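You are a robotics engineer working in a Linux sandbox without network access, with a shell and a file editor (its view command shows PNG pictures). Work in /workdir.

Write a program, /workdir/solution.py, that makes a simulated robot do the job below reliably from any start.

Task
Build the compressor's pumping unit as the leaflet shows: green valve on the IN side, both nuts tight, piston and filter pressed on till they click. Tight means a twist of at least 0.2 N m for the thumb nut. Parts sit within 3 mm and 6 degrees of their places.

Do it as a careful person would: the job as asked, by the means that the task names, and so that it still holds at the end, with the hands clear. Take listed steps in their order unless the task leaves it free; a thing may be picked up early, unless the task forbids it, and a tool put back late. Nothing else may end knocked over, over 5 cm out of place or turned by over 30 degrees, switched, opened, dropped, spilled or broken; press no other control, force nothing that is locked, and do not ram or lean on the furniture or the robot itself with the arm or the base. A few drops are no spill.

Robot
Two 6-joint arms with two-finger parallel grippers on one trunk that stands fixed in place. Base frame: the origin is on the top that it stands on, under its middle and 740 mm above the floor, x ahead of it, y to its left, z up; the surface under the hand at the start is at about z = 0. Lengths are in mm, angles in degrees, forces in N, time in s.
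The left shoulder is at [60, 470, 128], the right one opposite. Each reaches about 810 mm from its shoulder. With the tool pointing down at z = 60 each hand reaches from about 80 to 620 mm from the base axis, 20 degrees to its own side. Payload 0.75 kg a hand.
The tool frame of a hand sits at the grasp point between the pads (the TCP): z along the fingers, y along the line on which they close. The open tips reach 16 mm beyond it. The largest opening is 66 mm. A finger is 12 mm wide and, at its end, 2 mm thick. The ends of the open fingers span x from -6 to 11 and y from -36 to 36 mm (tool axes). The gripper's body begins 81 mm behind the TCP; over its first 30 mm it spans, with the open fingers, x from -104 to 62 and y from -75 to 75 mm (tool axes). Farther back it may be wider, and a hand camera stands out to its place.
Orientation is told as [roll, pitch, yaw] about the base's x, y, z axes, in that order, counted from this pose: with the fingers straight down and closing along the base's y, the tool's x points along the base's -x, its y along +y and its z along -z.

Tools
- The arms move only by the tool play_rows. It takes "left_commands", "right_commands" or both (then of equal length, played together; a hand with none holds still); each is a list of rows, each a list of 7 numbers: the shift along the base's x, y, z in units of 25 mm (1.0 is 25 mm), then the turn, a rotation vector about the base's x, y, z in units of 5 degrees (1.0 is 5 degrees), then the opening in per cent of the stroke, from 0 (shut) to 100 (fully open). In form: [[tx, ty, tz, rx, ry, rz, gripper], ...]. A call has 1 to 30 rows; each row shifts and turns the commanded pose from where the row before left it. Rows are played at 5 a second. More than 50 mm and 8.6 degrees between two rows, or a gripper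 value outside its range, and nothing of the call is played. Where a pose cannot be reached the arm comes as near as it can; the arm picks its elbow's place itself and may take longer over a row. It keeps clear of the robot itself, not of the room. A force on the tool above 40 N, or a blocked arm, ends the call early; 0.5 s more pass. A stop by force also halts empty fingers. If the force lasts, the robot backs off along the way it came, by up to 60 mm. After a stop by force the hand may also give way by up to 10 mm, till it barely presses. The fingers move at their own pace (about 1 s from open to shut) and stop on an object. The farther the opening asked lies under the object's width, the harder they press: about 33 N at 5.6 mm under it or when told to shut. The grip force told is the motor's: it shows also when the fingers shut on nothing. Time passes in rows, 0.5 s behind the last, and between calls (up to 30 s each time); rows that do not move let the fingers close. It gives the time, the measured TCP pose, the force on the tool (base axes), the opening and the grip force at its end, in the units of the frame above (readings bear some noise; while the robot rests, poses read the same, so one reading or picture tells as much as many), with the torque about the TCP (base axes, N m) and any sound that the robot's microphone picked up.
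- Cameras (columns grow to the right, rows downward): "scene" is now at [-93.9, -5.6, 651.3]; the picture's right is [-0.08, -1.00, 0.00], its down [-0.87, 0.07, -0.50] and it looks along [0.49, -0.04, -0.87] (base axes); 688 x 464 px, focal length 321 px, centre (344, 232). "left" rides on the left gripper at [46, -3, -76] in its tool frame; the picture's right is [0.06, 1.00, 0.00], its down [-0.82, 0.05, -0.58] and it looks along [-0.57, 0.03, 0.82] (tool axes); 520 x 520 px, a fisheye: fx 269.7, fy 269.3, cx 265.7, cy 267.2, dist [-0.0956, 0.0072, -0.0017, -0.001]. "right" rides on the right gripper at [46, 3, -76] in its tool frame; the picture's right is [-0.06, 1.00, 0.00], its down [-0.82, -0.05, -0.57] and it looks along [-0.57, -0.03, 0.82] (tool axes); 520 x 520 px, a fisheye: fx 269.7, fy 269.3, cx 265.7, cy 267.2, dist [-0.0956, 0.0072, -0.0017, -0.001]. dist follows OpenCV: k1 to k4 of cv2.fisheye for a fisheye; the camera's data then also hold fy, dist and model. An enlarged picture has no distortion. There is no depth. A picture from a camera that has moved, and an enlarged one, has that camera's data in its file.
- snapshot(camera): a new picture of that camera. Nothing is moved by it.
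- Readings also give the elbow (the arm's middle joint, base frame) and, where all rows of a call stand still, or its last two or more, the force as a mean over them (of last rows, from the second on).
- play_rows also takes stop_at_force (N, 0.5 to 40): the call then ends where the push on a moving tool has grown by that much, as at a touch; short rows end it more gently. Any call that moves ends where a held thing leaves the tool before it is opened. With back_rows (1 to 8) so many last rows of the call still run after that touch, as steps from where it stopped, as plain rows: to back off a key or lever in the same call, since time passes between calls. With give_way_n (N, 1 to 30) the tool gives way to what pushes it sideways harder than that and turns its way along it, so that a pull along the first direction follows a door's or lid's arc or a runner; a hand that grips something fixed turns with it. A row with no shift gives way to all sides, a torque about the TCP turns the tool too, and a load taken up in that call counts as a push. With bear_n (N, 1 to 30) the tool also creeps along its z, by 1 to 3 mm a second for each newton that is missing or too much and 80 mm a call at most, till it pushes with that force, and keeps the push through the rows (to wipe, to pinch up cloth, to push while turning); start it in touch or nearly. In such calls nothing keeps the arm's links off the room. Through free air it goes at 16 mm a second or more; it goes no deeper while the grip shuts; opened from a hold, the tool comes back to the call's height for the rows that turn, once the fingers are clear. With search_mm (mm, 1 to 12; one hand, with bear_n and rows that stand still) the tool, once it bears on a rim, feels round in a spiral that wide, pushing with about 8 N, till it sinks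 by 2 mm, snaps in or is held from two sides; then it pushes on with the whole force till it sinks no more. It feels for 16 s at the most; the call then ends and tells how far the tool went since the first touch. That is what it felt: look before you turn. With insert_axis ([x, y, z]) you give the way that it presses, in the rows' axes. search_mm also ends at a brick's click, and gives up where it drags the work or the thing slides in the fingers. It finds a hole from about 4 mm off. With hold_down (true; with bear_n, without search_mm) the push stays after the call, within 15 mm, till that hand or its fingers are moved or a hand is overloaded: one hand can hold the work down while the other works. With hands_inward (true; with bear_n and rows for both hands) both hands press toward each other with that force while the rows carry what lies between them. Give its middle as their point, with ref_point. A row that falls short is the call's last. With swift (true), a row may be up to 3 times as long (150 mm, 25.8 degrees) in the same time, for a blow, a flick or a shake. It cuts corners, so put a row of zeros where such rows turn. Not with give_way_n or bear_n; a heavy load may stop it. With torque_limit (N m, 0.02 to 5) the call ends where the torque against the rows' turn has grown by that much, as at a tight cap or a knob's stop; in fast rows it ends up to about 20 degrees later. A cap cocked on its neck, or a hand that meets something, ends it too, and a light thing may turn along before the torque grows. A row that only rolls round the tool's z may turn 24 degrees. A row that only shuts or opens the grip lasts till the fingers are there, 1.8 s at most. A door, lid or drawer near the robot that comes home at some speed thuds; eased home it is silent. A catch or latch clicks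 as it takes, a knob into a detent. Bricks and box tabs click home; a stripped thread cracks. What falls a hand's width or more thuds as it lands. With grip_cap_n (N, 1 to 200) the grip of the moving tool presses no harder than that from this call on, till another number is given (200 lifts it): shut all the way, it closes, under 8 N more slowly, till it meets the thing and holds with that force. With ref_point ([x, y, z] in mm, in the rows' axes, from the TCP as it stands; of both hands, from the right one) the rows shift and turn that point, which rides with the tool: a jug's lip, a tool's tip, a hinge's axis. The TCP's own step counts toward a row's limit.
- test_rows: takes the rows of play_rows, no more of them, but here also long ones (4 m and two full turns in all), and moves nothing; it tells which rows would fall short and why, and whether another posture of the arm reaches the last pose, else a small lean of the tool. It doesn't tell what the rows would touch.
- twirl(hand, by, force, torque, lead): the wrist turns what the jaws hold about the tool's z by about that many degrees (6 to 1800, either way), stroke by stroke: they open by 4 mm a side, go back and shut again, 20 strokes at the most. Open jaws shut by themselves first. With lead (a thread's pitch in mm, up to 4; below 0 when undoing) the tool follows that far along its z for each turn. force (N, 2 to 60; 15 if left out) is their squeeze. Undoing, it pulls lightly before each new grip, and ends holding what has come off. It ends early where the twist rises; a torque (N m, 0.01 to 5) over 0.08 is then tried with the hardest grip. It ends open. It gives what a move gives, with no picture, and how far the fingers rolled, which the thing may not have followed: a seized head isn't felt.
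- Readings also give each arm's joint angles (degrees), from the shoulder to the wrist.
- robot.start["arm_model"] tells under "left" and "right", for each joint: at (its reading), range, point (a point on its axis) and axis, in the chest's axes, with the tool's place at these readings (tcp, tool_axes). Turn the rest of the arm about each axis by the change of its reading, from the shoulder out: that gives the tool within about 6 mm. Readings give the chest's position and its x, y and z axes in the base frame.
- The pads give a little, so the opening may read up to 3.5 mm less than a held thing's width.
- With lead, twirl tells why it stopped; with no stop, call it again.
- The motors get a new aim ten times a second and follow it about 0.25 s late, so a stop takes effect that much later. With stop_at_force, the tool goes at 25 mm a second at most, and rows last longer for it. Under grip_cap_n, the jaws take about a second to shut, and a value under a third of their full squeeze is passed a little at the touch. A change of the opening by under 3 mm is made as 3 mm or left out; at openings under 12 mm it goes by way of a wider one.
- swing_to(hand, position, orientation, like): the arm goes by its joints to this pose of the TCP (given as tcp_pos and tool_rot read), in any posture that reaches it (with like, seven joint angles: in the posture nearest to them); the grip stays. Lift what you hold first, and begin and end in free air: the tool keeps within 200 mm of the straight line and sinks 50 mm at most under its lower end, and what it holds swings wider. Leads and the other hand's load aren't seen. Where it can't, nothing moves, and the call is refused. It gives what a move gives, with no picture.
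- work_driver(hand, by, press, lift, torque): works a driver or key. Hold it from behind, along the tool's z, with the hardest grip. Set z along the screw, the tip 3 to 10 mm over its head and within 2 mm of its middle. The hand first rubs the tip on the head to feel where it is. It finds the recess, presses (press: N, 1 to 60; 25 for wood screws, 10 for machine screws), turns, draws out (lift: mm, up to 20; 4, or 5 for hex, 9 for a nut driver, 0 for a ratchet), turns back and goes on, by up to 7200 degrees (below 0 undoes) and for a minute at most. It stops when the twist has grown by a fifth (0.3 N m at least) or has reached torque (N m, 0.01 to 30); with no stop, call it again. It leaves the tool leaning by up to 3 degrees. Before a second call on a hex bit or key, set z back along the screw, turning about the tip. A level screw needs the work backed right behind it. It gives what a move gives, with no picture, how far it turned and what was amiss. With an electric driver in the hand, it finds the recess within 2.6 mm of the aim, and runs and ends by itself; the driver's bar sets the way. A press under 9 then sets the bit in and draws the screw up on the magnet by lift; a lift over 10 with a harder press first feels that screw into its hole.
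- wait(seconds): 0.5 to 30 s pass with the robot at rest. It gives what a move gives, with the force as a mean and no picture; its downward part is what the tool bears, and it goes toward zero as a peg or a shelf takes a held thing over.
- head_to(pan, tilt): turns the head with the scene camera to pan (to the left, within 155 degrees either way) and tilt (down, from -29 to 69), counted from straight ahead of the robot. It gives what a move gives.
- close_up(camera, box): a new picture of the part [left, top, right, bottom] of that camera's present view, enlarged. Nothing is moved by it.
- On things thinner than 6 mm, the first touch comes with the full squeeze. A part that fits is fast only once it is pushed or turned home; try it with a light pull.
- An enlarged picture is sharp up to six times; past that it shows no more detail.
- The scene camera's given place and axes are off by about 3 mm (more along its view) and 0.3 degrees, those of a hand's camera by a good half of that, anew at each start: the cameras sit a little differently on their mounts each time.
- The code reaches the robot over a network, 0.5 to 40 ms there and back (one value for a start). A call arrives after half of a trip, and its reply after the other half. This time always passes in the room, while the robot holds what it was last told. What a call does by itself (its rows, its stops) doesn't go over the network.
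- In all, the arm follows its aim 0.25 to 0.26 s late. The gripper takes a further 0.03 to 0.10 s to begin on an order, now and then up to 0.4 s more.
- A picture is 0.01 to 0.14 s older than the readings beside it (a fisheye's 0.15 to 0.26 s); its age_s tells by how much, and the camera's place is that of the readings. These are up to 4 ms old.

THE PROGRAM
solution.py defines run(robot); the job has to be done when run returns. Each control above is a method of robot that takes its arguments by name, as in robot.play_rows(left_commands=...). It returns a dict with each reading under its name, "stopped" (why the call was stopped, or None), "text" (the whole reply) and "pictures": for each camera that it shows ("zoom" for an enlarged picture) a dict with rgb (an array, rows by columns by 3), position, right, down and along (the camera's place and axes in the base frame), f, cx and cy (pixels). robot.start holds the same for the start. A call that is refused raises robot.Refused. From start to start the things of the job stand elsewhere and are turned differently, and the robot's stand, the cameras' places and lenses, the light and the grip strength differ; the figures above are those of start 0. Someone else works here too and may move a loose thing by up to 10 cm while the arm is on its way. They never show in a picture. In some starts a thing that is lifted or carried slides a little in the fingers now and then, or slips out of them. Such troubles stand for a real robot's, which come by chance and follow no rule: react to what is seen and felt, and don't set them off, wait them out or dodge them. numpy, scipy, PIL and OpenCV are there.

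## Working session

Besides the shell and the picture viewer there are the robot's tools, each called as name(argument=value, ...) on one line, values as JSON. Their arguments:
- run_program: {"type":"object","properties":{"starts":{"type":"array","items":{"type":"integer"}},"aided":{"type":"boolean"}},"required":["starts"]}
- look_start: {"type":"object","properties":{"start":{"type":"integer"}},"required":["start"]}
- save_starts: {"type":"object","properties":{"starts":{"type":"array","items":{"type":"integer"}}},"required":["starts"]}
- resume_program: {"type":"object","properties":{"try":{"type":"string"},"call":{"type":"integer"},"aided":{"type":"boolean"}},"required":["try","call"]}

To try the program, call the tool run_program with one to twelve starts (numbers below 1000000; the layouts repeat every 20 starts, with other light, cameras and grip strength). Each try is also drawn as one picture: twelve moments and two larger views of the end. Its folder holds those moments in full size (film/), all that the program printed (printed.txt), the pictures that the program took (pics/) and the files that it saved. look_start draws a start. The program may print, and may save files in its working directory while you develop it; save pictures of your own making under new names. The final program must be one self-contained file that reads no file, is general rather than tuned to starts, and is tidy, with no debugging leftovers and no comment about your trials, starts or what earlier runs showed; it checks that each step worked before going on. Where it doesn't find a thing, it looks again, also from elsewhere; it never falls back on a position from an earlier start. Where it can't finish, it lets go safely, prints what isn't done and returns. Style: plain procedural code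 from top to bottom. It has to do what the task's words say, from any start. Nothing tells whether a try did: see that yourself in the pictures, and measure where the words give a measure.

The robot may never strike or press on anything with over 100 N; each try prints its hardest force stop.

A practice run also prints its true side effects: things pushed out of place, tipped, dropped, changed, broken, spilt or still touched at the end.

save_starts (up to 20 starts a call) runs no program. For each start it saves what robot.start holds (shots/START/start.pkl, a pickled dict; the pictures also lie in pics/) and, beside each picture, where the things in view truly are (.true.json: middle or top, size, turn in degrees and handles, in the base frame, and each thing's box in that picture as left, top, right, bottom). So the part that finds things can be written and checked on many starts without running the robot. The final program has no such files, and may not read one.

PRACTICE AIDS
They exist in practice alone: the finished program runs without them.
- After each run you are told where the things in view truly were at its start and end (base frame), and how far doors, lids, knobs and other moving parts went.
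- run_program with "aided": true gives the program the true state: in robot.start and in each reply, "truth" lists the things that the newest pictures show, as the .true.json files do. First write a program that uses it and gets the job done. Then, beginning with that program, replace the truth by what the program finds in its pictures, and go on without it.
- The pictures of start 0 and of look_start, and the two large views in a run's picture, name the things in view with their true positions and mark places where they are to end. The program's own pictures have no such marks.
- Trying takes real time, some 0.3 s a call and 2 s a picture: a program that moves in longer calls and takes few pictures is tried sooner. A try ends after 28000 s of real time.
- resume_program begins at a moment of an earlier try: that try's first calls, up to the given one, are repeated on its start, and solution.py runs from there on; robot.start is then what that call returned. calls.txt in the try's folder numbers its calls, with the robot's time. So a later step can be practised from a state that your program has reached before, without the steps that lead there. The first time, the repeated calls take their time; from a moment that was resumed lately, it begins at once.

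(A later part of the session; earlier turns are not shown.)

```bash
cd /workdir; cat dev/src/10_geometry.py dev/src/20_arm.py dev/src/60_planning.py
```

```text
import re
from contextlib import suppress
from functools import cache
from types import SimpleNamespace

import cv2
import numpy as np
from scipy.ndimage import gaussian_filter1d
from scipy.optimize import least_squares
from scipy.spatial import ConvexHull
from scipy.spatial.transform import Rotation

# ---------------------------------------------------------------- poses and kinematics
# Lengths are in mm, angles in degrees; a pose is a 4 x 4 matrix.

SIDE = {"left": 1.0, "right": -1.0}
DOWN = np.diag([-1.0, 1.0, -1.0])
UP = np.array([0.0, 0.0, 1.0])
ELBOW_OFFSET, LINK, WRIST_TO_TCP = 59.55, 300.0, 199.7
JOINT_1_END = 75.9
inv = np.linalg.inv
norm = np.linalg.norm


def rot(vector):
    return cv2.Rodrigues(np.radians(np.asarray(vector, float)))[0]


def rotvec(matrix):
    return np.degrees(Rotation.from_matrix(matrix).as_rotvec())


def pose(position=(0, 0, 0), matrix=np.eye(3)):
    T = np.eye(4)
    T[:3, :3], T[:3, 3] = matrix, position
    return T


def screw(six):
    """The pose of a shift and a rotation vector."""
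    return pose(six[:3], rot(six[3:]))


def shifted(T, by):
    return pose(T[:3, 3] + by, T[:3, :3])


def apply(T, points):
    return np.asarray(points, float) @ T[:3, :3].T + T[:3, 3]


def unit(v):
    return v / (norm(v, axis=-1, keepdims=True) + 1e-12)


def angle_between(a, b):
    return np.degrees(np.arctan2(norm(np.cross(a, b)), np.dot(a, b)))


def shoulder(hand):
    return np.array([60.0, 470.0 * SIDE[hand], 128.0])


def forward(hand, q):
    """The tool's pose at six joint angles."""
    s = SIDE[hand]
    R = rot([0, 0, -s * q[0]]) @ rot([0, q[1], 0])
    p = shoulder(hand) + R @ [ELBOW_OFFSET, 0, LINK]
    R = R @ rot([0, q[2], 0])
    p = p + R @ [0, 0, LINK]
    R = R @ rot([0, 0, -s * q[3]]) @ rot([0, q[4], 0]) @ rot([0, 0, -s * q[5]])
    return pose(p + R @ [0, 0, WRIST_TO_TCP], R)


def inverse(hand, T):
    """The elbow-up joint angles for a tool pose; out of reach, those of the stretched arm."""
    s = SIDE[hand]
    wrist = T[:3, 3] - WRIST_TO_TCP * T[:3, 2] - shoulder(hand)
    upper, d = np.hypot(ELBOW_OFFSET, LINK), norm(wrist)
    azimuth = np.degrees(np.arctan2(wrist[1], wrist[0]))
    slope = np.degrees(np.arctan2(np.hypot(*wrist[:2]), wrist[2]))
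    a = np.degrees(np.arccos(min(1, (upper ** 2 + d * d - LINK ** 2) / (2 * upper * d))))
    b = np.degrees(np.arccos(min(1, (LINK ** 2 + d * d - upper ** 2) / (2 * LINK * d))))
    q2 = slope - a - np.degrees(np.arctan2(ELBOW_OFFSET, LINK))
    M = (rot([0, 0, azimuth]) @ rot([0, slope + b, 0])).T @ T[:3, :3]
    q4, q5, q6 = np.degrees([np.arctan2(M[1, 2], M[0, 2]), np.arccos(np.clip(M[2, 2], -1, 1)),
                             np.arctan2(M[2, 1], -M[2, 0])])
    return np.array([-s * azimuth, q2, slope + b - q2, -s * q4, q5, -s * q6])


def tool_pose(position, yaw, lean=0.0):
    """Fingers down, turned by yaw, their tips leaning away from the camera's side by lean."""
    return pose(position, rot([0, 0, yaw]) @ rot([0, -lean, 0]) @ DOWN)


# ---------------------------------------------------------------- arms
# The readings come from the motors. w.error[hand] holds what makes them true: six joint
# offsets, the pose of the arm's foot, and the pose of the camera on its mount.

STROKE = 66.0


class Setback(Exception):
    """A step did not go as planned."""


def call(w, name, **arguments):
    """Calls the robot, keeps the newest readings and counts the clicks."""
    try:
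        reply = getattr(w.robot, name)(**arguments)
    except w.robot.Refused as refusal:
        raise Setback(str(refusal)) from refusal
    if "left_tcp_pos" in reply:
        w.now = reply
    w.clicks += bool(re.search("snap|click", str(reply.get("heard"))))
    return reply


def read_pose(w, hand):
    turn = Rotation.from_euler("xyz", w.now[hand + "_tool_rot"], degrees=True).as_matrix()
    return pose(w.now[hand + "_tcp_pos"], turn @ DOWN)


def read_joints(w, hand):
    return np.delete(np.array(w.now[hand + "_joint angles"], float), 2)


def correction(hand, q, error):
    """What carries a pose that was read at the joint angles q into the true one."""
    return screw(error[6:12]) @ forward(hand, q + error[:6]) @ inv(forward(hand, q))


def true_pose(w, hand):
    return correction(hand, read_joints(w, hand), w.error[hand]) @ read_pose(w, hand)


def joints_for(w, hand, T):
    """The joint readings at which the tool truly has the pose T."""
    return inverse(hand, inv(screw(w.error[hand][6:12])) @ T) - w.error[hand][:6]


def reading_for(w, hand, T):
    """The pose that is read where the tool truly has the pose T, or is as near to it as the first joint turns."""
    q = joints_for(w, hand, T)
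    return forward(hand, [min(q[0], JOINT_1_END), *q[1:]])


def wrist_of(hand, T):
    return T[:3, 3] - WRIST_TO_TCP * T[:3, 2] - shoulder(hand)


def route(hand, start, goal, step=30.0, turn=7.5):
    """Poses from start to goal, the wrist on an arc round the shoulder, each within a step and a turn of the last."""
    qa, qb = inverse(hand, start), inverse(hand, goal)
    polar = np.array([[np.hypot(x, y), np.arctan2(y, x), T[2, 3]]
                      for T in (start, goal) for x, y, _ in [wrist_of(hand, T)]])

    def at(t):
        r, azimuth, z = polar[0] + t * (polar[1] - polar[0])
        R = forward(hand, qa + t * (qb - qa))[:3, :3]
        x, y, _ = shoulder(hand) + [r * np.cos(azimuth), r * np.sin(azimuth), 0] + WRIST_TO_TCP * R[:, 2]
        return pose([x, y, z], R)

    probe = [at(t) for t in np.linspace(0, 1, 9)]
    rate = max(max(norm(B[:3, 3] - A[:3, 3]) / step, norm(rotvec(B[:3, :3] @ A[:3, :3].T)) / turn)
               for A, B in zip(probe, probe[1:]))
    rows = max(1, int(np.ceil(8 * rate - 0.01)))
    return [at(k / rows) for k in range(1, rows)] + [goal]


def rows_of(w, hand, path):
    """The rows that step from each pose of a path to the next."""
    return [[*map(float, np.r_[(B[:3, 3] - A[:3, 3]) / 25, rotvec(B[:3, :3] @ A[:3, :3].T) / 5]),
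             100.0 * w.opening[hand] / STROKE] for A, B in zip(path, path[1:])]


def play(w, hand, rows, **options):
    """Plays any number of rows, halving those that are too long. Returns the last reply."""
    longest = 3 if options.get("swift") else 1
    halves = [int(max(norm(row[:3]) / 1.95, norm(row[3:6]) / 1.7) / longest) + 1 for row in rows]
    rows = [[value / n for value in row[:6]] + row[6:] for row, n in zip(rows, halves) for _ in range(n)]
    for first in range(0, len(rows), 30):
        reply = call(w, "play_rows", **{hand + "_commands": rows[first:first + 30]}, **options)
        if reply["stopped"]:
            w.turning[hand] *= "the force on the tool" not in reply["stopped"]
            break
    return reply


def stand_still(w, hand, rows, **options):
    return play(w, hand, rows_of(w, hand, [np.eye(4)] * (rows + 1)), **options)


def friction_lag(hand, q):
    """How far each moving joint trails its command."""
    return np.array([0.15, 0.06 + norm(wrist_of(hand, forward(hand, q))[:2]) / 645, 0.42, 0.12, 0.22, 0.17])


def move(w, hand, *goals, step=30.0, rest=1, **options):
    """Moves the tool through true poses. Each joint's command leads by its lag, the way that it turns."""
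    poses = [read_pose(w, hand)]
    for goal in goals:
        poses += route(hand, poses[-1], reading_for(w, hand, goal), step,
                       25.0 if options.get("swift") else 7.5)
    path, before = [], inverse(hand, poses[0])
    for T in poses:
        q = inverse(hand, T)
        w.turning[hand], before = np.clip(w.turning[hand] + (q - before) / 0.08, -1, 1), q
        path.append(forward(hand, q + w.turning[hand] * friction_lag(hand, q)) @ inv(forward(hand, q)) @ T)
    return play(w, hand, rows_of(w, hand, path + path[-1:] * rest), **options)


def nudge(w, hand, shift, **options):
    """Shifts the command, whatever the tool leans on."""
    return move(w, hand, shifted(true_pose(w, hand), shift), **options)


def set_opening(w, hand, width, **options):
    w.opening[hand] = float(np.clip(width, 0, STROKE))
    return stand_still(w, hand, 1, **options)


# ---------------------------------------------------------------- planning
# The room is a map of heights. A part is a namespace of kind, pose and place ("bench", "hand", "pump").

PAD = np.array([2.5, 0.0, 11.0])
MARGINS = {1.5: np.inf, 3.0: 4.0, 5.0: 2.0, 8.0: 0.9, 11.0: 0.4}
HOVER, RELEASE, PUMP_SHIFT, IMPOSSIBLE = 45.0, 10.0, 42.0, 1000.0
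KNOBS = {"head": (32, 12.0), "crankcase": (81, 10.0)}  # height and width
LOADS = {"finned cylinder": 6.0, "valve plate": 3.0, "head": 3.0}  # N


def room(w, without=None):
    """The heights of all that stands on the bench, grown by each of the margins."""
    lumps = robot_lumps() + w.easel
    for part in w.parts:
        if part is not without and part.place != "hand":
            lumps += lumps_at(part.kind, part.pose)
    heights = np.full(MAP_SIZE, -100, np.float32)
    for lump in sorted(lumps, key=lambda lump: lump[:, 2].max()):
        outline = cv2.convexHull(np.rint(lump[:, 1::-1] - MAP_CORNER[::-1]).astype(np.int32))
        cv2.fillConvexPoly(heights, outline, float(lump[:, 2].max()))
    heights[w.clutter] = np.maximum(heights[w.clutter], 90)
    return {margin: np.maximum(cv2.dilate(heights, disc(margin)) + 1.3 + margin / 8, 0) for margin in MARGINS}


def skin(lump, step=7.0):
    """Points all over a lump with a box's eight corners."""
    corners = lump.reshape(2, 2, 2, 3)
    counts = [int(norm(np.diff(corners, axis=k), axis=-1).max() / step) + 2 for k in range(3)]
    weights = [np.linspace([1, 0], [0, 1], n) for n in counts]
    outside = np.ones(counts, bool)
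    outside[1:-1, 1:-1, 1:-1] = False
    return np.einsum("ai,bj,ck,ijkn->abcn", *weights, corners)[outside]


@cache
def hand_points(opening):
    return np.vstack([skin(lump, 5.0) for lump in finger_lumps(opening)] + [skin(lump, 9.0) for lump in PALM])


def clash(heights, points):
    """How far the deepest of the points lies under the heights."""
    cells = np.clip(np.rint(points[:, :2] - MAP_CORNER).astype(int), 0, np.subtract(MAP_SIZE, 1))
    return (heights[cells[:, 0], cells[:, 1]] - points[:, 2]).max()


def strain(w, hand, T, load=0.0):
    """A cost that grows as the joints near their ends, and is infinite past them. A loaded arm should stretch less."""
    q = joints_for(w, hand, T)
    slack = np.array([(JOINT_1_END - 0.7 - q[0]) / 3, (q[2] - 30) / (22 + 1.3 * load), (170 - q[2]) / 10,
                      (110 - abs(q[3])) / 40, (124 - q[4]) / 6, (q[4] - 15) / 15, (171 - abs(q[5])) / 30])
    if slack.min() < 0:
        return np.inf
    return np.maximum(1 - slack, 0) ** 2 @ [1, 2.5 + 2 * load, 1, 1, 1, 1, 1] + (q[5] / 300) ** 2


def awkwardness(w, hand, T, rise, opening, heights, load=0.0):
    """The cost of bringing the open hand straight down to a pose. Poses that have met a setback cost more."""
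    cost = strain(w, hand, T, load)
    cost = cost if cost == np.inf else max(cost, strain(w, hand, shifted(T, rise * UP), load))
    if cost < np.inf:
        points = apply(T, hand_points(opening))
        cost += next((fine for margin, fine in MARGINS.items() if clash(heights[margin], points) > 0), 0.0)
        cost += sum(1.5 for P in w.setbacks if norm((P - T)[:2, 3]) < 25 and norm((P - T)[:3, :3]) < 0.5)
    return cost


def alike(kind, T):
    """The poses in which a part looks as in this one, with its y axis level."""
    step = 15 if SHAPES[kind].round and abs(T[2, 2]) > 0.9 else 180
    return [T @ screw([0, 0, 0, 0, 0, angle]) for angle in range(0, 360, step)]


def lean_of(T):
    return np.degrees(np.arctan2(-T[2, 0], -T[2, 2]))


def handles(kind, T):
    """Where a part can be pinched: the point in its frame, the width there, the hand's twist and roll, and a cost.

    The first is the one for mounting it; the others only serve to get it out of an awkward place."""
    form, stands = SHAPES[kind], abs(T[2, 2]) > 0.9
    if not form.round:
        ways = [((along, 0, form.grip), form.width, twist, 0, (along / 15) ** 2 + abs(twist) / 4)
                for along in (0, -15, 15, -30, 30) for twist in (0, -8, 8, -16, 16) if form.width < STROKE]
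    elif stands:
        ways = [((0, 0, form.grip), form.width, twist, 0, abs(twist) / 5) for twist in (0, -5, 5)]
    else:
        ways = [((0, 0, form.height * (0.5 + along)), form.width, twist, roll, 6 * abs(along) + abs(twist) / 6 + abs(roll) / 12)
                for along in (0, -0.3, 0.3) for twist in (0, -20, 20) for roll in (0, -15, 15, -30, 30)]
        ways += [((0, 0, form.height / 2), form.height, 90 + twist, 0, 1 + abs(twist) / 6) for twist in (0, -12, 12)]
    if kind in KNOBS:
        ways += [((0, 0, KNOBS[kind][0]), KNOBS[kind][1], twist, 0, 1.5) for twist in range(0, 180, 10)]
    return ways


def grasps(kind, T, rough=True):
    """Ways to take a part, each with the tool's pose, the part's pose in the tool, the opening and a cost."""
    for frame in alike(kind, T):
        heading = np.degrees(np.arctan2(-frame[0, 1], frame[1, 1]))
        for k, (point, width, twist, roll, cost) in enumerate(handles(kind, T)[:None if rough else 1]):
            for lean in (*range(-55, 60, 5), 58, 61):
                R = rot([0, 0, heading + twist]) @ rot([roll, 0, 0]) @ rot([0, -lean, 0]) @ DOWN
                tool = pose(apply(frame, point), R) @ pose(-PAD)
                for play_room in (18, 10)[:1 + (rough and width < 45)]:
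                    opening = min(STROKE, width + play_room)
                    tips = np.vstack([finger_corners(FINGER[0], opening, side) for side in (-1, 1)])
                    raised = shifted(tool, max(0.0, 2.8 - apply(tool, tips)[:, 2].min()) * UP)
                    if raised[2, 3] - tool[2, 3] < 7:
                        yield SimpleNamespace(tool=raised, held=inv(raised) @ frame, opening=opening, width=width,
                                              load=LOADS.get(kind, 0.0), clean=k == 0,
                                              cost=cost + (lean / 35) ** 2 + (18 - play_room) / 5)


def picks_of(w, part, heights):
    """The grasps that a hand can reach, cheapest first."""
    picks = [SimpleNamespace(**{**vars(grasp), "hand": hand, "cost": grasp.cost + cost})
             for grasp in grasps(part.kind, part.pose) for hand in SIDE
             for cost in [awkwardness(w, hand, grasp.tool, HOVER, grasp.opening, heights, grasp.load)] if cost < np.inf]
    return sorted(picks, key=lambda pick: pick.cost)


def fingers_clear(kind, held, opening):
    """Whether the open hand keeps off the part itself."""
    points = apply(inv(held), hand_points(opening))
    return all((points @ planes[:, :3].T + planes[:, 3]).max(1).min() > 1.2 for planes in SHAPES[kind].solids)


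def best_release(w, hand, grasp, goals, rise, heights, screwed=False):
    """The cheapest goal for a part that is held so: cost, goal, and how far the hand can turn clockwise from it."""
    opening = min(STROKE, grasp.width + RELEASE)
    costs = np.array([awkwardness(w, hand, goal @ inv(grasp.held), rise, opening, heights, grasp.load)
                      for goal in goals])
    sweeps = np.zeros(len(goals))
    if screwed:
        means = np.cumsum([np.roll(costs, k) for k in range(21)], axis=0)[4:].T / np.arange(5, 22)
        totals = means + 450 / np.arange(60, 301, 15)
        costs, sweeps = totals.min(1), 60 + 15 * totals.argmin(1)
    best = int(np.argmin(costs))
    return costs[best], goals[best], sweeps[best]


def best_mounting(w, kind, hand, grasp, seat, heights):
    """The like for its seat on the pump, where the hand should lean as little as it can."""
    lean = abs(lean_of(seat @ inv(grasp.held)))
    if lean > 31 or not grasp.clean:
        return np.inf, None, 0
    cost, goal, sweep = best_release(w, hand, grasp, alike(kind, seat), STUD_TOP + 20 - seat[2, 3], heights,
                                     kind == "nut")
    return cost + (lean / (15 if kind in ("piston", "nut", "filter") else 22)) ** 2, goal, sweep


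def mounting_costs(w, kind, seat, heights):
    """What it costs each hand to mount a part that stands free."""
    ways = [grasp for grasp in grasps(kind, resting(kind, 0, 0, 0), rough=False) if grasp.tool[1, 1] > 0.999]
    return {hand: min(best_mounting(w, kind, hand, grasp, seat, heights)[0] + grasp.cost for grasp in ways)
            for hand in SIDE}


def lifted(hand, T, z):
    """The pose at another height. Rather than stretch the arm far, the tool leans outward and is drawn in."""
    reach = np.clip(norm(wrist_of(hand, T)), 565, 592)
    for lean in (15, 0, 0, 0, 0):
        T = pose([*T[:2, 3], z], T[:3, :3])
        wrist = wrist_of(hand, T)
        excess, outward = max(np.hypot(*wrist[:2]) - np.sqrt(reach ** 2 - wrist[2] ** 2), 0), unit(wrist * [1, 1, 0])
        tweak = np.r_[-excess * outward * (not lean), np.cross(outward, UP) * min(excess / 3.5, lean)]
        q = inverse(hand, tweaked(T, tweak))
        T = forward(hand, [*q[:4], min(q[4], 122), q[5]])
    return T


def pressing_pose(w, part):
    """Where the shut fingertips best bear on the top of a part."""
    heights, ways = room(w, part), []
    for yaw in range(0, 360, 15):
        for lean in range(-30, 31, 5):
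            T = tool_pose([0, 0, 0], yaw, lean)
            tips = apply(T, finger_corners(FINGER[0], 0, 1)[::2])
            lowest = np.average(tips, axis=0, weights=np.exp(tips[:, 2].min() - tips[:, 2]))
            T = shifted(T, apply(part.pose, [0, 0, SHAPES[part.kind].height]) - lowest)
            ways.append((awkwardness(w, part.plan.hand, T, 20, 0, heights) + (lean / 15) ** 2, T))
    return min(ways, key=lambda way: way[0])[1]


def robot_allows(w, hand, T):
    """Asks the robot whether the arm keeps clear of its own body on the way down to a pose."""
    make_way_for(w, hand)
    start, goal = read_pose(w, hand), reading_for(w, hand, T)
    high = [lifted(hand, P, 200) for P in (start, goal)]
    rows = rows_of(w, hand, [start, high[0], *route(hand, *high)[2::4], high[1], shifted(goal, HOVER * UP), goal])
    short = call(w, "test_rows", **{hand + "_commands": rows}).get(hand + " hand would fall short", "")
    return str(len(rows)) not in re.findall(r"\d+", short.split("(")[0])


def resting_places(w, part, mounting, heights):
    """Clear places for a part on the bench, cheapest first: the cost of going on from there, and its poses."""
    kind, places = part.kind, []
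    clearance = cv2.distanceTransform((heights[1.5] == 0).astype(np.uint8), cv2.DIST_L2, 3)
    for x, y in np.mgrid[170:421:36, -360:361:36].reshape(2, -1).T:
        free = clearance[x - MAP_CORNER[0], y - MAP_CORNER[1]] - SHAPES[kind].length / 2
        cost = min(mounting[hand] + strain(w, hand, tool_pose([x, y, 90], -60 * SIDE[hand]), LOADS.get(kind, 0.0))
                   for hand in SIDE)
        cost += 2.5 + (40 / max(free, 1)) ** 2 + norm([x, y] - part.pose[:2, 3]) / 300
        if free > 22 and cost < np.inf:
            places.append((cost, [resting(kind, x, y, heading) for heading in range(0, 360, 15)]))
    places.sort(key=lambda place: place[0])
    if part.pose[2, 2] < 0.9:
        for cost, upright in places[:40:4]:
            for heading in range(0, 360, 30):
                lying = resting(kind, *upright[0][:2, 3], heading, 90)
                places.append((cost + 8 + raising_cost(w, kind, lying, heading, heights), [lying]))
    return sorted((place for place in places if place[0] < np.inf), key=lambda place: place[0])


def raising_cost(w, kind, lying, heading, heights):
    """The cost of standing a lying part up where it lies."""
    upright, costs = resting(kind, *middle_of(kind, lying)[:2], heading), [np.inf]
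    for grasp in grasps(kind, lying, rough=False):
        for goal in (upright, upright @ screw([0, 0, 0, 0, 0, 180])) if abs(abs(lean_of(grasp.tool)) - 45) < 1 else ():
            after = goal @ inv(grasp.held)
            if abs(lean_of(after)) < 56 and grasp.tool[:3, 1] @ after[:3, 1] > 0.9:
                costs += [sum(awkwardness(w, hand, T, HOVER, grasp.opening, heights) for T in (grasp.tool, after))
                          for hand in SIDE]
    return min(costs)


def best_resting(w, hand, grasp, places, heights, bound=np.inf):
    """The cheapest of the places on the bench for a part that is held so, and the part's pose there."""
    best = bound, None
    for place_cost, goals in places:
        tool = goals[0] @ inv(grasp.held)
        place_cost += (lean_of(tool) / 50) ** 2
        if abs(lean_of(tool)) < 62 and abs(tool[2, 1]) < 0.55 and place_cost < best[0]:
            cost, goal, _ = best_release(w, hand, grasp, goals, HOVER, heights)
            best = min(best, (place_cost + cost, goal), key=lambda way: way[0])
    return best


def plan_move(w, part, seat=None):
    """The best next move for a part: onto its seat, or to a better place on the bench. None if there is none.

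    Without a seat, the part is only taken well away from the pump."""
    kind, heights, mount = part.kind, room(w, part), seat is not None
    mounting = mounting_costs(w, kind, seat, heights) if mount else dict.fromkeys(SIDE, 0.0)
    places, picks, onwards = resting_places(w, part, mounting, heights), picks_of(w, part, heights), {}
    places = [place for place in places if mount or norm((place[1][0] - w.crankcase.pose)[:2, 3]) > 190]

    def onward(pick):
        if not fingers_clear(kind, pick.held, pick.opening):
            return np.inf, None, 0, False
        cost, goal, sweep = best_mounting(w, kind, pick.hand, pick, seat, heights) if mount else (np.inf, None, 0)
        other_cost, place = best_resting(w, pick.hand, pick, places, heights, cost)
        return (cost, goal, sweep, True) if place is None else (other_cost, place, 0, False)

    for _ in range(40):
        best, best_total = None, np.inf
        for pick in picks:
            if pick.cost + min(mounting.values()) - 1 + (not pick.clean) * 3.5 < best_total:
                key = (pick.hand, pick.opening, *np.round(pick.held[:3], 2).ravel())
                onwards[key] = onwards.get(key) or onward(pick)
                cost, pick.goal, pick.sweep, pick.final = onwards[key]
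                pick.total = pick.cost + cost
                if pick.total < best_total:
                    best, best_total = pick, pick.total
        if best is None or robot_allows(w, best.hand, best.tool):
            return best
        picks = [pick for pick in picks if pick.hand != best.hand or norm((pick.tool - best.tool)[:3, 2]) > 0.05]
    return None


def in_the_way(w, shift):
    """The loose parts that the crankcase would come too near if it were shifted so."""
    frame = inv(shifted(w.crankcase.pose, shift) @ pose([0, 10, 0]))
    return [part for part in w.parts if part.place == "bench"
            and (abs(apply(frame, np.vstack(lumps_at(part.kind, part.pose)))[:, :2]) < [80, 67]).all(1).any()]


def hindrance(w, shift):
    """The cost of the whole job with the pump shifted so. A step that no hand can do costs IMPOSSIBLE."""
    mock, cleared, total = SimpleNamespace(**vars(w)), in_the_way(w, shift) if shift.any() else [], 0.0
    mock.parts = [SimpleNamespace(kind=part.kind, place=part.place, pose=shifted(part.pose, shift * (part.place == "pump")))
                  for part in others(w, *cleared)]
    for step in w.steps:
        seat, fetching = shifted(seat_of(w, step), shift), 12.0
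        loose = [(min([pick.cost for pick in picks_of(w, part, room(mock, part))], default=IMPOSSIBLE), part)
                 for part in mock.parts if part.kind == step.kind and part.place == "bench"]
        if loose:
            fetching, part = min(loose, key=lambda way: way[0])
            mock.parts = others(mock, part)
        total += fetching + min(*mounting_costs(w, step.kind, seat, room(mock)).values(), IMPOSSIBLE)
        mock.parts.append(SimpleNamespace(kind=step.kind, place="pump", pose=seat))
    return total


def plan_shift(w):
    """A small shift of the pump that makes the job possible where it is not: the grasp on its rod and the shift."""
    best, least = None, hindrance(w, np.zeros(3))
    picks = picks_of(w, w.crankcase, room(w)) if least >= IMPOSSIBLE else []
    for angle in range(-90, 270, 30) if picks else []:
        shift = (w.pump_home + rot([0, 0, angle]) @ [PUMP_SHIFT, 0, 0] - w.crankcase.pose[:3, 3]) * [1, 1, 0]
        pick = next((pick for pick in picks if strain(w, pick.hand, shifted(pick.tool, shift)) < np.inf), None)
        total = hindrance(w, shift) + IMPOSSIBLE / 2 if pick else np.inf
        log('  shift', shift, round(total, 1), [p.kind for p in in_the_way(w, shift)])  #D
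        if total < least:
            best, least = (pick, shift), total
    return best
```

```bash
cd /workdir; cat dev/src/70_handling.py
```

```text
# ---------------------------------------------------------------- moving about


def must(reply):
    if reply["stopped"]:
        raise Setback(reply["stopped"])
    return reply


def travel(w, hand, goal, load=None):
    """Lifts the hand, carries it over all that stands in the way, and lowers it onto the goal."""
    heights, start = room(w)[11.0], true_pose(w, hand)
    points = hand_points(round(w.now[hand + "_opening"]))
    if load:
        form = SHAPES[load.kind]
        bounds = box(*np.outer([form.length, form.width], [-0.5, 0.5]), (0, form.height))
        points = np.vstack([points, apply(load.held, skin(bounds))])
    for z in np.arange(max(start[2, 3], goal[2, 3]), 420, 15):
        first, last = lifted(hand, start, z), lifted(hand, goal, z)
        if all(clash(heights, apply(T, points)) < -20 for T in [first, *route(hand, first, last, 15)]):
            break
    for _ in range(3):
        now = true_pose(w, hand)[2, 3]
        if now < z - 8:
            must(move(w, hand, *(lifted(hand, start, h) for h in np.arange(z + 5, now + 10, -22)[::-1]), step=35))
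    must(move(w, hand, last, step=40))
    must(move(w, hand, *(lifted(hand, goal, h) for h in np.arange(goal[2, 3] + 18, z, 18)[::-1]), goal, rest=2))


def park(w, *hands):
    for hand in hands:
        if norm(miss_of(w, hand, park_pose(hand))) > 30:
            travel(w, hand, park_pose(hand))


def make_way_for(w, hand):
    park(w, *(other for other in SIDE if other != hand))


def miss_of(w, hand, goal):
    return true_pose(w, hand)[:3, 3] - goal[:3, 3]


def settle(w, hand, goal, within):
    """Comes down to a pose in free air. The joints stick at small steps, so each try starts from above."""
    must(move(w, hand, shifted(goal, 9 * UP), step=10))
    trail = [miss_of(w, hand, goal)]  #D
    for tries in range(6):
        must(move(w, hand, shifted(goal, 8 * UP), goal, step=5))
        miss, goal = miss_of(w, hand, goal), pose(goal[:3, 3], true_pose(w, hand)[:3, :3])
        trail.append(miss)  #D
        if norm(miss * [1, 1, 0.5]) < within * (1 + tries / 8):
            break
    log('  settle', *trail)  #D
    if norm(miss) > 5:
        raise Setback("the hand cannot get to its place")


def sink(w, hand, depth):
    """Goes straight down by so much, or till something holds the tool up."""
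    stage, owed = 9.0, 0.0
    trail = []  #D
    while depth > 0.7 and owed < 9:
        before, stage = true_pose(w, hand)[2, 3], min(stage, depth + 2)
        must(nudge(w, hand, -stage * UP, step=5))
        gain = before - true_pose(w, hand)[2, 3]
        depth, owed = depth - gain, stage - gain + owed * (gain < 2.5)
        trail.append('%.0f>%.1f' % (stage, gain))  #D
        stage = 5.0 if owed > 3 else 16.0
    log('  sink', *trail, 'left %.1f' % depth, w.now[hand + '_ft_force'])  #D


# ---------------------------------------------------------------- looking for the parts


def solids_of(parts):
    return [planes for part in parts for planes in placed_solids(SHAPES[part.kind].solids, part.pose)]


def others(w, *skipped):
    return [part for part in w.parts if all(part is not other for other in skipped)]


def move_pump(w, motion):
    for part in w.parts:
        if part.place == "pump":
            part.pose = motion @ part.pose


def read_labels(w, paints, eye):
    """Finds the green IN and the red OUT label, which tell the crankcase's front and its inlet's side."""
    patch = np.mgrid[24:47, -46:-37, 7:8].reshape(3, -1).T

    def share(colour, T, side):
        cells = np.rint(cast(eye, apply(T, patch * [side, 1, 1])) - MAP_CORNER).astype(int)
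        return paints[colour][tuple(np.clip(cells, 0, np.subtract(MAP_SIZE, 1)).T)].mean()

    score, T, side = max(((share("green", T, side) + share("red", T, -side), T, side)
                          for T in alike("crankcase", w.crankcase.pose) for side in (-1, 1)), key=lambda way: way[0])
    log('  labels', round(score, 2), side)  #D
    if score > 0.5:
        w.crankcase.pose, w.inlet_side = T, side


def find_pump(w, views, paints):
    """Finds the crankcase, and carries along what is mounted on it."""
    found = max(guesses(views, paints, "crankcase", 0.35), key=lambda guess: guess.merit, default=None)
    if found is None:
        return False
    if w.crankcase is None:
        w.crankcase, w.pump_home, found.place = found, found.pose[:3, 3].copy(), "pump"
        w.parts.append(found)
    T = max(alike("crankcase", found.pose), key=lambda T: T[:3, 0] @ w.crankcase.pose[:3, 0])
    move_pump(w, T @ inv(w.crankcase.pose))
    return True


def missing_kinds(w):
    kinds = [step.kind for step in w.steps]
    for part in others(w, w.crankcase):
        kinds.remove(part.kind)
    return kinds


def take_stock(w, views):
    """Adds what these views of the bench show to the known parts. Returns the colours that are left over."""
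    eye, paints = views[0].pose[:3, 3], colours(flatten(views))
    if views[0].hand:
        blank(paints, eye, [apply(views[0].tool, lump) for lump in finger_lumps(views[0].opening)], 4)
    else:
        w.easel = easel_lumps(paints)
    blank(paints, eye, robot_lumps() + w.easel, 2)
    w.pump_seen = w.pump_seen or find_pump(w, views, paints)
    if w.pump_seen and not w.inlet_side:
        read_labels(w, paints, eye)
    blank(paints, eye, [lump for part in w.parts for lump in lumps_at(part.kind, part.pose)], 3)
    w.parts += identify(views, paints, missing_kinds(w), w.refuted)
    return paints


def look_down_on(w, x, y):
    """Brings a hand's camera over a spot. Returns a wide and an enlarged view, or nothing where no hand reaches."""
    heights = room(w)
    ways = [(awkwardness(w, hand, T, 0, STROKE, heights) + (lean / 30) ** 2, hand, T) for hand in SIDE
            for yaw in range(0, 360, 30) for lean in (-20, 0, 20) for T in [tool_pose([x, y, 230], yaw, lean)]]
    for cost, hand, T in sorted(ways, key=lambda way: way[0])[:8]:
        if cost < np.inf and robot_allows(w, hand, T):
            w.opening[hand] = STROKE
            travel(w, hand, T)
            return [sight(w, hand), close_up(w, hand, box((x - 90, x + 90), (y - 90, y + 90), [0]))]
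    return []


def survey(w, tiles):
    """Finds the pump and every loose part anew: with the head's camera, and what is hidden from it with the hands'."""
    w.parts, w.pump_seen = [part for part in w.parts if part.place == "pump"], False
    paints, eye = take_stock(w, tiles), tiles[0].pose[:3, 3]
    middle = w.crankcase.pose[:2, 3] if w.crankcase else np.array([250.0, 0.0])
    behind = unit(middle - eye[:2])
    spots = [middle + 110 * behind + [0, aside] for aside in (0, 70, -70)] + sorted(
        np.mgrid[130:401:135, -450:451:180].reshape(2, -1).T, key=lambda spot: norm(spot - middle))
    for spot in spots:
        if missing_kinds(w) or not (w.pump_seen and w.inlet_side):
            log('  look for', missing_kinds(w), spot)  #D
            views = look_down_on(w, *spot)
            if views:
                take_stock(w, views)
    blank(paints, eye, robot_lumps() + [lump for part in w.parts for lump in lumps_at(part.kind, part.pose)], 30)
    w.clutter = np.zeros(MAP_SIZE, bool)
    for blob in blobs(list(paints.values()), 400):
        w.clutter[tuple(blob.T)] = True
    log('survey', *['%s%s%s' % (p.kind[:3], p.pose[:2, 3].round().astype(int), 'L' * int(p.pose[2, 2] < .9)) for p in w.parts if p.place == 'bench' or p is w.crankcase], 'missing', missing_kinds(w))  #D


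def locate(w, hand, part):
    """Measures a part on the bench with the hand's camera. Returns the motion of its pose."""
    view = close_up(w, hand, np.vstack(lumps_at(part.kind, part.pose)), 16)
    T, share = edge_fit([view], part.kind, part.pose, solids_of(others(w, part)))
    keep(view, visible_edges(view, [(SHAPES[part.kind], T)])); log('  locate', part.kind, (T - part.pose)[:3, 3], round(share, 2))  #D
    if share < 0.6:
        w.refuted.append((part.kind, part.pose))
        raise Setback("the %s is not where it was" % part.kind)
    return T @ inv(part.pose)


def check_hold(w, hand, part):
    """Measures how the part sits in the fingers."""
    view = close_up(w, hand, np.vstack(lumps_at(part.kind, true_pose(w, hand) @ part.held)), 20)
    share, found = refit(view, part.kind, view.tool @ part.held, view.tool @ pose(PAD),
                         [2, 0.5, 2, 0.7, 4, 1.5 * (not SHAPES[part.kind].round)])
    if share < 0.5 or not holds(w, part):
        raise Setback("the %s is not held as it should be" % part.kind)
    part.held, part.pose = inv(view.tool) @ found, found


def pump_blockers(w, tool):
    """The solids that may hide the crankcase: the other parts, and the load of a hand in this pose."""
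    return [planes for part in others(w, w.crankcase) for planes in placed_solids(
        SHAPES[part.kind].solids, tool @ part.held if part.place == "hand" else part.pose)]


def locate_pump(w, hand):
    """Measures the pump with the hand's camera; where the load is in the way, from beside it."""
    start, frame = true_pose(w, hand), w.crankcase.pose @ pose([0, 0, 110])

    def worth(step):
        view = wide_view(w, hand)
        view.pose, view.tool, view.opening = shifted(view.pose, step), shifted(start, step), w.now[hand + "_opening"]
        edges = visible_edges(view, [(SHAPES["crankcase"], w.crankcase.pose)], pump_blockers(w, view.tool))
        tops = np.sum(norm(edges[:, :3] - frame[:3, 3], axis=1) < 75)
        return min(tops, 70) - norm(step) / 3 - 10 * strain(w, hand, view.tool)

    step = max([np.zeros(3)] + [rot([0, 0, angle]) @ [55, 0, 0] for angle in range(0, 360, 45)], key=worth)
    if step.any():
        must(move(w, hand, shifted(start, step + 3 * UP), step=20, rest=2))
    view = close_up(w, hand, apply(w.crankcase.pose, box((-55, 55), (-35, 35), (DECK, STUD_TOP))))
    share, found = refit(view, "crankcase", w.crankcase.pose, frame, [1.8, 1.8, 0.5, 0, 0, 0.8],
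                         pump_blockers(w, view.tool))
    if share < 0.53:
        raise Setback("the pump is not where it was")
    move_pump(w, found @ inv(w.crankcase.pose))
    if step.any():
        must(move(w, hand, start, step=20))


def seat_of(w, step):
    return w.crankcase.pose @ pose([step.x * w.inlet_side, 0, step.z])


def gap_under(w, step, most=0.0):
    """How far over its seat the hand's camera sees a part on the pump, looking up to so high. None if it doesn't."""
    form, seat, fits = SHAPES[step.kind], seat_of(w, step), []
    corners = [lump + z * UP for lump in lumps_at(step.kind, seat) for z in (0, most)]
    view = close_up(w, step.part.plan.hand, np.vstack(corners), 12)
    for z in np.arange(0, most + 3, 6):
        edges = visible_edges(view, [(form, shifted(seat, z * UP))], solids_of(others(w, step.part)))
        motion, share = fit_edges(view, edges, seat, [1.2, 1.2, 2.5, 0, 0, 0.5 * (not form.round)])
        fits.append((share, z + motion[2, 3]))
        keep(view, edges, motion); log('  seated', z, (motion @ seat - seat)[:3, 3], round(share, 2), len(edges))  #D
    share, gap = max(fits)
    return gap if share > 0.55 else None


# ---------------------------------------------------------------- handling the parts


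def holds(w, part):
    return w.now[part.plan.hand + "_opening"] > part.plan.width - 5


def grip(w, part):
    plan = part.plan
    set_opening(w, plan.hand, plan.width - 9)
    if not holds(w, part) or w.now[plan.hand + "_opening"] > plan.width + (2 if plan.clean else 9):
        raise Setback("the fingers have missed the " + part.kind)


def let_go(w, part):
    must(set_opening(w, part.plan.hand, max(part.plan.width + RELEASE, w.now[part.plan.hand + "_opening"] + 6)))


def take(w, part, plan):
    """Measures a part on the bench from above and grips it. Returns the pose that the tool was to have."""
    hand, part.plan = plan.hand, plan
    make_way_for(w, hand)
    w.opening[hand] = plan.opening
    travel(w, hand, shifted(plan.tool, HOVER * UP))
    sight(w, hand)
    motion = locate(w, hand, part)
    part.pose, grasp = motion @ part.pose, motion @ plan.tool
    settle(w, hand, grasp, 1.6)
    grip(w, part)
    log('  gripped', w.now[hand + '_opening'], w.now[hand + '_grip_force'], miss_of(w, hand, grasp))  #D
    return grasp


def pick_up(w, part, plan):
    grasp = take(w, part, plan)
    slip = inv(true_pose(w, plan.hand)) @ grasp
    part.held = pose(slip[:3, 3] * [1, 0, 1], rot(rotvec(slip[:3, :3]) * [0, 1, 0])) @ plan.held
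    part.place, part.home = "hand", part.pose
    must(move(w, plan.hand, shifted(grasp, HOVER * UP), step=10, rest=2))


def set_down(w, part, place):
    """Lowers the held part till it stands on the bench, and lets go."""
    hand = part.plan.hand
    travel(w, hand, shifted(place @ inv(part.held), HOVER * UP), part)
    with suppress(Setback):
        check_hold(w, hand, part)
    goal = place @ inv(part.held)
    if strain(w, hand, goal) < np.inf:
        must(move(w, hand, shifted(goal, 30 * UP), step=10))
    sink(w, hand, (true_pose(w, hand) @ part.held - place)[2, 3] + 1)
    part.pose, part.place = shifted(place, (true_pose(w, hand) @ part.held - place)[:3, 3] * [1, 1, 0]), "bench"
    let_go(w, part)
    must(nudge(w, hand, (HOVER + 5) * UP, step=10))


def shift_pump(w, pick, shift):
    """Draws the crankcase over the bench by its rod."""
    grasp = take(w, w.crankcase, pick)
    must(move(w, pick.hand, shifted(grasp, shift + UP), step=4, rest=2))
    let_go(w, w.crankcase)
    must(nudge(w, pick.hand, 100 * UP, step=10))
    move_pump(w, pose(shift))


def over_seat(step):
    """How far over its seat a part passes clear of the studs."""
    return (STUD_TOP + 20 - step.z) * UP


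def put_on(w, part, step):
    """Brings the held part down onto its seat, and keeps hold of it. Where it catches, the next try aims aside."""
    hand, seat, aside = part.plan.hand, inv(w.crankcase.pose) @ part.plan.goal, np.zeros(3)
    travel(w, hand, shifted(part.plan.goal @ inv(part.held), over_seat(step)), part)
    for _ in range(4):
        sight(w, hand)
        locate_pump(w, hand)
        check_hold(w, hand, part)
        goal = shifted(w.crankcase.pose @ seat @ inv(part.held), aside)
        settle(w, hand, shifted(goal, (step.entry - step.z + 4) * UP), 1.0)
        sink(w, hand, miss_of(w, hand, goal)[2] - max(step.rest - 2, 0))
        off = (true_pose(w, hand) @ part.held)[:3, 3] - seat_of(w, step)[:3, 3]
        log('  foot at', off)  #D
        if off[2] < step.rest + (1.5 if step.kind == "nut" else 3) and norm(off[:2]) < (2.5 if step.kind == "nut" else 4):
            part.pose, part.place, step.part = shifted(w.crankcase.pose @ seat, step.rest * UP), "pump", part
            return
        aside = -1.2 * unit(rot([0, 0, 35]) @ off * [1, 1, 0])
        must(move(w, hand, shifted(goal, over_seat(step)), step=10, rest=2))
    raise Setback("the %s does not go on" % part.kind)


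def take_hold_again(w, step):
    """Grips a part that was left on the pump, and sets it as far down as it goes by itself."""
    part, hand = step.part, step.part.plan.hand
    make_way_for(w, hand)
    w.opening[hand] = min(STROKE, part.plan.width + RELEASE)
    travel(w, hand, shifted(part.pose @ inv(part.plan.held), over_seat(step)))
    sight(w, hand)
    locate_pump(w, hand)
    gap = gap_under(w, step, step.entry - step.z)
    if gap is None:
        w.parts, step.part = others(w, part), None
        raise Setback("the %s is not on the pump" % step.kind)
    part.pose[2, 3] = seat_of(w, step)[2, 3] + gap
    settle(w, hand, part.pose @ inv(part.plan.held), 1.2)
    grip(w, part)
    sink(w, hand, gap - step.rest)
    part.pose[2, 3] -= max(gap - step.rest, 0)


def withdraw(w, step):
    """Lets go of a part on the pump and lifts the hand off it."""
    let_go(w, step.part)
    must(nudge(w, step.part.plan.hand, over_seat(step) + 5 * UP, step=15, rest=2))


def press_home(w, step):
    """Presses on a part's top with the shut fingertips, harder and harder till it clicks."""
    hand, touch = step.part.plan.hand, inv(w.crankcase.pose) @ pressing_pose(w, step.part)
    above = shifted(w.crankcase.pose @ touch, over_seat(step) - 10 * UP)
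    travel(w, hand, above)
    sight(w, hand)
    locate_pump(w, hand)
    touch = w.crankcase.pose @ touch
    set_opening(w, hand, 0)
    settle(w, hand, shifted(touch, 4 * UP), 1.2)
    sink(w, hand, 6)
    for force in (18, 22, 26, 30):
        if not w.clicks:
            stand_still(w, hand, 6, bear_n=force, insert_axis=[0, 0, -1])
            log('  press', force, miss_of(w, hand, touch), w.now[hand + '_ft_force'], 'lean %.0f' % lean_of(touch))  #D
    must(move(w, hand, above, step=15))
    set_opening(w, hand, step.part.plan.opening)


def swing(w, hand, T, axis, first, last, pace=22.0, **options):
    """Takes the tool round an upright axis, from one angle past the pose T to another, sinking as the thread does."""
    radius = norm((T[:3, 3] - WRIST_TO_TCP * T[:3, 2] - axis)[:2])
    count = int(np.ceil(abs(last - first) / min(pace, 570 / radius)))
    goals = [pose(axis) @ screw([0, 0, PITCH * angle / 360, 0, 0, angle]) @ pose(-axis) @ T
             for angle in np.linspace(first, last, count + 1)[1:]]
    return move(w, hand, *goals, swift=True, **options)


def stroke(w, nut, angles, pace, limit):
    """Turns the held nut clockwise by way of these angles, up to a torque. Returns the hardest twist that it felt."""
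    hand, twist = nut.plan.hand, 0.0
    start = true_pose(w, hand)
    for first, last in zip(angles, angles[1:]):
        reply = swing(w, hand, start, nut.pose[:3, 3], -first, -last, pace, rest=0, torque_limit=limit)
        if "torque" in (reply["stopped"] or ""):
            return limit
        twist = max(twist, must(reply)[hand + "_ft_torque"][2] - WRIST_FRICTION)
    return twist


def new_grip(w, step):
    """Lets go of the nut, turns the hand back above it, finds it anew and grips it."""
    nut, hand = step.part, step.part.plan.hand
    angle = (20 - rotvec((true_pose(w, hand) @ nut.plan.held @ inv(nut.pose))[:3, :3])[2]) % 360 - 20
    nut.pose[2, 3] = max(nut.pose[2, 3] - PITCH * angle / 360, seat_of(w, step)[2, 3])
    let_go(w, nut)
    must(nudge(w, hand, 22 * UP, step=10))
    must(swing(w, hand, shifted(nut.pose @ inv(nut.plan.held), 20 * UP), nut.pose[:3, 3], -max(angle, 5), 0, rest=3))
    motion = locate(w, hand, nut)
    move_pump(w, pose(motion[:3, 3] * [1, 1, 0]))
    nut.pose[2, 3] += motion[2, 3] / 2
    settle(w, hand, shifted(nut.pose @ inv(nut.plan.held), -2 * UP), 1.4)
    grip(w, nut)


def screw_down(w, step):
    """Runs the held nut down its stud, then wrings it slowly till it has twice withstood the twist asked for."""
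    nut, twists = step.part, [0.0]
    for _ in range(14 + int(360 * NUT_TRAVEL / PITCH / nut.plan.sweep)):
        if twists[-1] < SEATED:
            twists.append(stroke(w, nut, [0, nut.plan.sweep], 22.0, SEATED))
        else:
            twists.append(stroke(w, nut, range(0, 31, 6), 3.0, 2 * TIGHT))
        log('  twist %.2f' % twists[-1], 'z %.1f' % nut.pose[2, 3], (inv(true_pose(w, nut.plan.hand)) @ nut.pose)[:3, 3], w.now[nut.plan.hand + '_opening'], w.now[nut.plan.hand + '_grip_force'], truth_of(w, nut))  #D
        if min(twists[-4:]) >= SEATED and sorted(twists[-6:])[-2] >= TIGHT:
            return
        new_grip(w, step)
    raise Setback("the nut does not get tight")
```

```bash
cd /workdir; cat dev/src/80_job.py dev/harness.py dev/ed.py dev/brief.sh
```

```text
# ---------------------------------------------------------------- the job

# The leaflet's steps: the part, its seat toward the IN side and its height, the height at which it first
# meets the pump, and how far over its seat it rests before it is pressed or screwed home.
LEAFLET = [("piston", 0, 72, ROD_TOP, 1), ("liner", 0, 62, 100, 0), ("finned cylinder", 0, DECK, STUD_TOP, 0),
           ("valve plate", 0, 112, STUD_TOP, 0), ("green valve", POCKET_X, 116, 122, 0),
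           ("red valve", -POCKET_X, 116, 122, 0), ("head", 0, 122, STUD_TOP, 0),
           ("spacer", STUD_X, 146, STUD_TOP, 0), ("spacer", -STUD_X, 146, STUD_TOP, 0),
           ("nut", STUD_X, 154, STUD_TOP, NUT_TRAVEL), ("nut", -STUD_X, 154, STUD_TOP, NUT_TRAVEL),
           ("filter", 0, 146, 158, 1)]
CLICKING = ("piston", "filter")


def fetch(w, step):
    """Picks up a part for the step, by way of better places on the bench where needed."""
    for _ in range(6):
        plans = [(plan, part) for part in w.parts if part.kind == step.kind and part.place == "bench"
                 for plan in [plan_move(w, part, seat_of(w, step))] if plan]
        if not plans:
            raise Setback("there is no %s that a hand can get at" % step.kind)
        plan, part = min(plans, key=lambda way: way[0].total)
        log(step.kind, plan.hand, 'leans %.0f/%.0f' % (lean_of(plan.tool), lean_of(plan.goal @ inv(plan.held))), 'cost %.1f/%.1f' % (plan.cost, plan.total), plan.final or plan.goal[:3, 3], plan.sweep or '', '' if plan.clean else 'rough', 't', w.now['clock'], 'call', _N[0])  #D
        pick_up(w, part, plan)
        if plan.final:
            return part
        set_down(w, part, plan.goal)
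    raise Setback("the %s cannot be brought to the pump" % step.kind)


def prepare(w, step):
    """Gets to know the bench. Where the pump stands in its own way, clears its path and shifts it a little."""
    if w.grain is None:
        survey(w, calibrate(w))
    if not w.inlet_side:
        raise Setback("the crankcase and its labels are not found")
    checkpoint(w, 'cal')  #D
    pick, shift = plan_shift(w) or (None, None)
    if pick:
        for part in in_the_way(w, shift):
            plan = plan_move(w, part)
            log('clear', part.kind, plan and (plan.hand, plan.goal[:3, 3], plan.clean, lean_of(plan.tool)))  #D
            if plan:
                pick_up(w, part, plan)
                set_down(w, part, plan.goal)
        log('shift', shift, pick.hand, lean_of(pick.tool), 'call', _N[0])  #D
        shift_pump(w, pick, shift)
        park(w, *SIDE)
        survey(w, bench_tiles(w))
        checkpoint(w, 'shifted')  #D


def mount(w, step):
    """Puts a part on the pump, makes it fast, and checks that it sits."""
    if step.part:
        take_hold_again(w, step)
    else:
        part = fetch(w, step)
        w.clicks = 0
        put_on(w, part, step)
    if step.kind == "nut":
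        screw_down(w, step)
    withdraw(w, step)
    if step.kind in CLICKING and not w.clicks:
        press_home(w, step)
        if not w.clicks:
            raise Setback("the %s has not clicked" % step.kind)
    gap = gap_under(w, step)
    if gap is None or gap > (6.5 if step.kind in CLICKING else 2.5):
        raise Setback("the %s does not sit on its place" % step.kind)
    step.part.pose[2, 3] = seat_of(w, step)[2, 3]
    checkpoint(w, str(w.steps.index(step)))  #D


def clear_hands(w, step):
    """Puts down what a hand still holds, and parks both. A part that was lost over its seat may be on it."""
    for part in [part for part in w.parts if part.place == "hand"]:
        over_pump = norm((true_pose(w, part.plan.hand) @ part.held - seat_of(w, step))[:2, 3]) < 8
        if holds(w, part):
            heights = room(w)
            places = resting_places(w, part, dict.fromkeys(SIDE, 0.0), heights)
            place = best_resting(w, part.plan.hand, part.plan, places, heights)[1]
            set_down(w, part, part.home if place is None else place)
        elif over_pump and part.plan.final:
            part.pose, part.place, step.part = part.plan.goal, "pump", part
        else:
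            w.parts = others(w, part)
    for hand in SIDE:
        if norm(miss_of(w, hand, park_pose(hand))) > 30:
            set_opening(w, hand, max(w.opening[hand], w.now[hand + "_opening"] + 10))
    park(w, *SIDE)


def persist(w, action, step):
    """Works at an action till it is done. After each setback, everything is looked at anew."""
    for attempt in range(8):
        try:
            if attempt:
                clear_hands(w, step)
                survey(w, bench_tiles(w))
            action(w, step)
            return True
        except Setback as trouble:
            print("Trouble with the %s: %s" % (step.kind, str(trouble)[:80]))
            w.setbacks += [true_pose(w, hand) for hand in SIDE]
    return False


def run(robot):
    w = new_world(robot)
    w.steps = [SimpleNamespace(kind=kind, x=x, z=z, entry=entry, rest=rest, part=None)
               for kind, x, z, entry, rest in LEAFLET]
    work(w, list(w.steps), True)  #D
#D
#D
def work(w, undone, fresh):  #D
    undone = list(w.steps) if fresh else undone  #D
    if not fresh or persist(w, prepare, undone[0]):
        while undone and persist(w, mount, undone[0]):
            undone.pop(0)
    persist(w, clear_hands, (undone or w.steps)[0])
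    if undone:
        print("Not done:", ", ".join(step.kind for step in undone))
import pickle,os,time,traceback
np.set_printoptions(precision=1,suppress=True,linewidth=200)
_K=[0]; _W=[None]; _LOG=[]
def _out(text):
    if not _LOG: _LOG.append(open('log.txt','w'))
    _LOG[0].write(text); _LOG[0].flush()
def log(*a): _out(' '.join(str(x) for x in a).replace('np.float64','').replace('np.float32','')+'\n')
_print=print
def print(*a): _print(*a); log('##',*a)
def keep(view,edges,motion=np.eye(4)):
    im=np.ascontiguousarray((255*(view.rgb/255.)**.65).astype(np.uint8))
    if len(edges):
        for p in project(view,apply(motion,edges[:,:3])): cv2.circle(im,(int(p[0]*16),int(p[1]*16)),14,(255,0,255),-1,cv2.LINE_AA,4)
    cv2.putText(im,str(_K[0]),(5,25),0,.9,(255,255,255),2)
    cv2.imwrite('fit%03d.jpg'%_K[0],im[...,::-1]); _out('[%d]'%_K[0]); _K[0]+=1
_call=call; _N=[0]
def call(w,name,**a):
    _N[0]+=1; _W[0]=w
    r=_call(w,name,**a)
    extra={k:v for k,v in r.items() if v and k not in _STD and 'stops so far' not in k and 'joints allow' not in k and 'mean force' not in k} if name!='test_rows' else {}
    if extra: log("  >>",_N[0],name,"; ".join(str(v)[:110] if k in ("stopped","heard") else k[:40]+":"+str(v)[:110] for k,v in extra.items() if not k.startswith("stopped in")))
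    return r
_STD={'text','clock','chest position','chest axes','head pan, tilt','pictures','arm_model','truth'}|{h+k for h in SIDE for k in ('_tcp_pos','_tool_rot','_ft_force','_ft_torque','_opening','_grip_force','_joint angles','_elbow',"_mean force","_mean torque")}
def checkpoint(w,tag):
    r=w.robot; w.robot=None; now=w.now; w.now={k:v for k,v in now.items() if k!='pictures'}
    for ss in w.sightings.values():
        for s in ss: s.view.rgb=None; s.view.__dict__.pop('smooth',None); s.view.__dict__.pop('level',None)
    for v in w.wide.values():
        if v.rgb is None: v.rgb=np.zeros((520,520,3),np.uint8)
    g=w.grain
    if tag!='cal': w.grain=None
    pickle.dump((w,_N[0]),open('cp_%s.pkl'%tag,'wb')); w.robot=r; w.now=now; w.grain=g
    log('== checkpoint',tag,'call',_N[0],'t',now['clock'])
def restore(robot,path):
    w,n=pickle.load(open(path,'rb')); w.robot=robot; _N[0]=n; w.__dict__.setdefault('setbacks',[])
    if w.grain is None: w.grain=pickle.load(open(glob.glob('/workdir/runs/*_start%s/cp_cal.pkl'%path.split('_start')[1].split('/')[0])[-1],'rb'))[0].grain
    if 'left_tcp_pos' in robot.start: w.now=robot.start
    return w
import glob

def truth_of(w,part):
    return [(int(x['yaw']),x['foot_top_z'][0]) for x in w.now.get('truth',[]) if part.kind in x['name'] and norm(np.array(x['centre'])-part.pose[:3,3])<20] or ''

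def sub(p,old,new):
    s=open(p).read(); assert s.count(old)==1,(p,old[:60],s.count(old)); open(p,'w').write(s.replace(old,new))
def between(p,a,b,new):
    s=open(p).read(); i=s.index(a); j=s.index(b,i) if b else len(s); open(p,'w').write(s[:i]+new+s[j:])
D='/workdir/dev/src/'
G,A,C,S,E_,K,F,P,H,J=[D+n+'.py' for n in '10_geometry 20_arm 30_cameras 40_shapes 50_edges 55_calibrate 57_finding 60_planning 70_handling 80_job'.split()]
#!/bin/bash
# usage: brief.sh RUN [start]  -> one-line-per-event digest
for d in /workdir/runs/$1_start${2:-*}; do echo "--- $(basename $d): misses $(grep -c 'foot at' $d/log.txt) twists $(grep twist $d/log.txt | awk '$2>0.11{printf "%s ",$2}')"; grep -E "^##|>> " $d/log.txt | grep -v -E "torque grew|snap|Trouble" | cut -c1-150 | head -8; done
```

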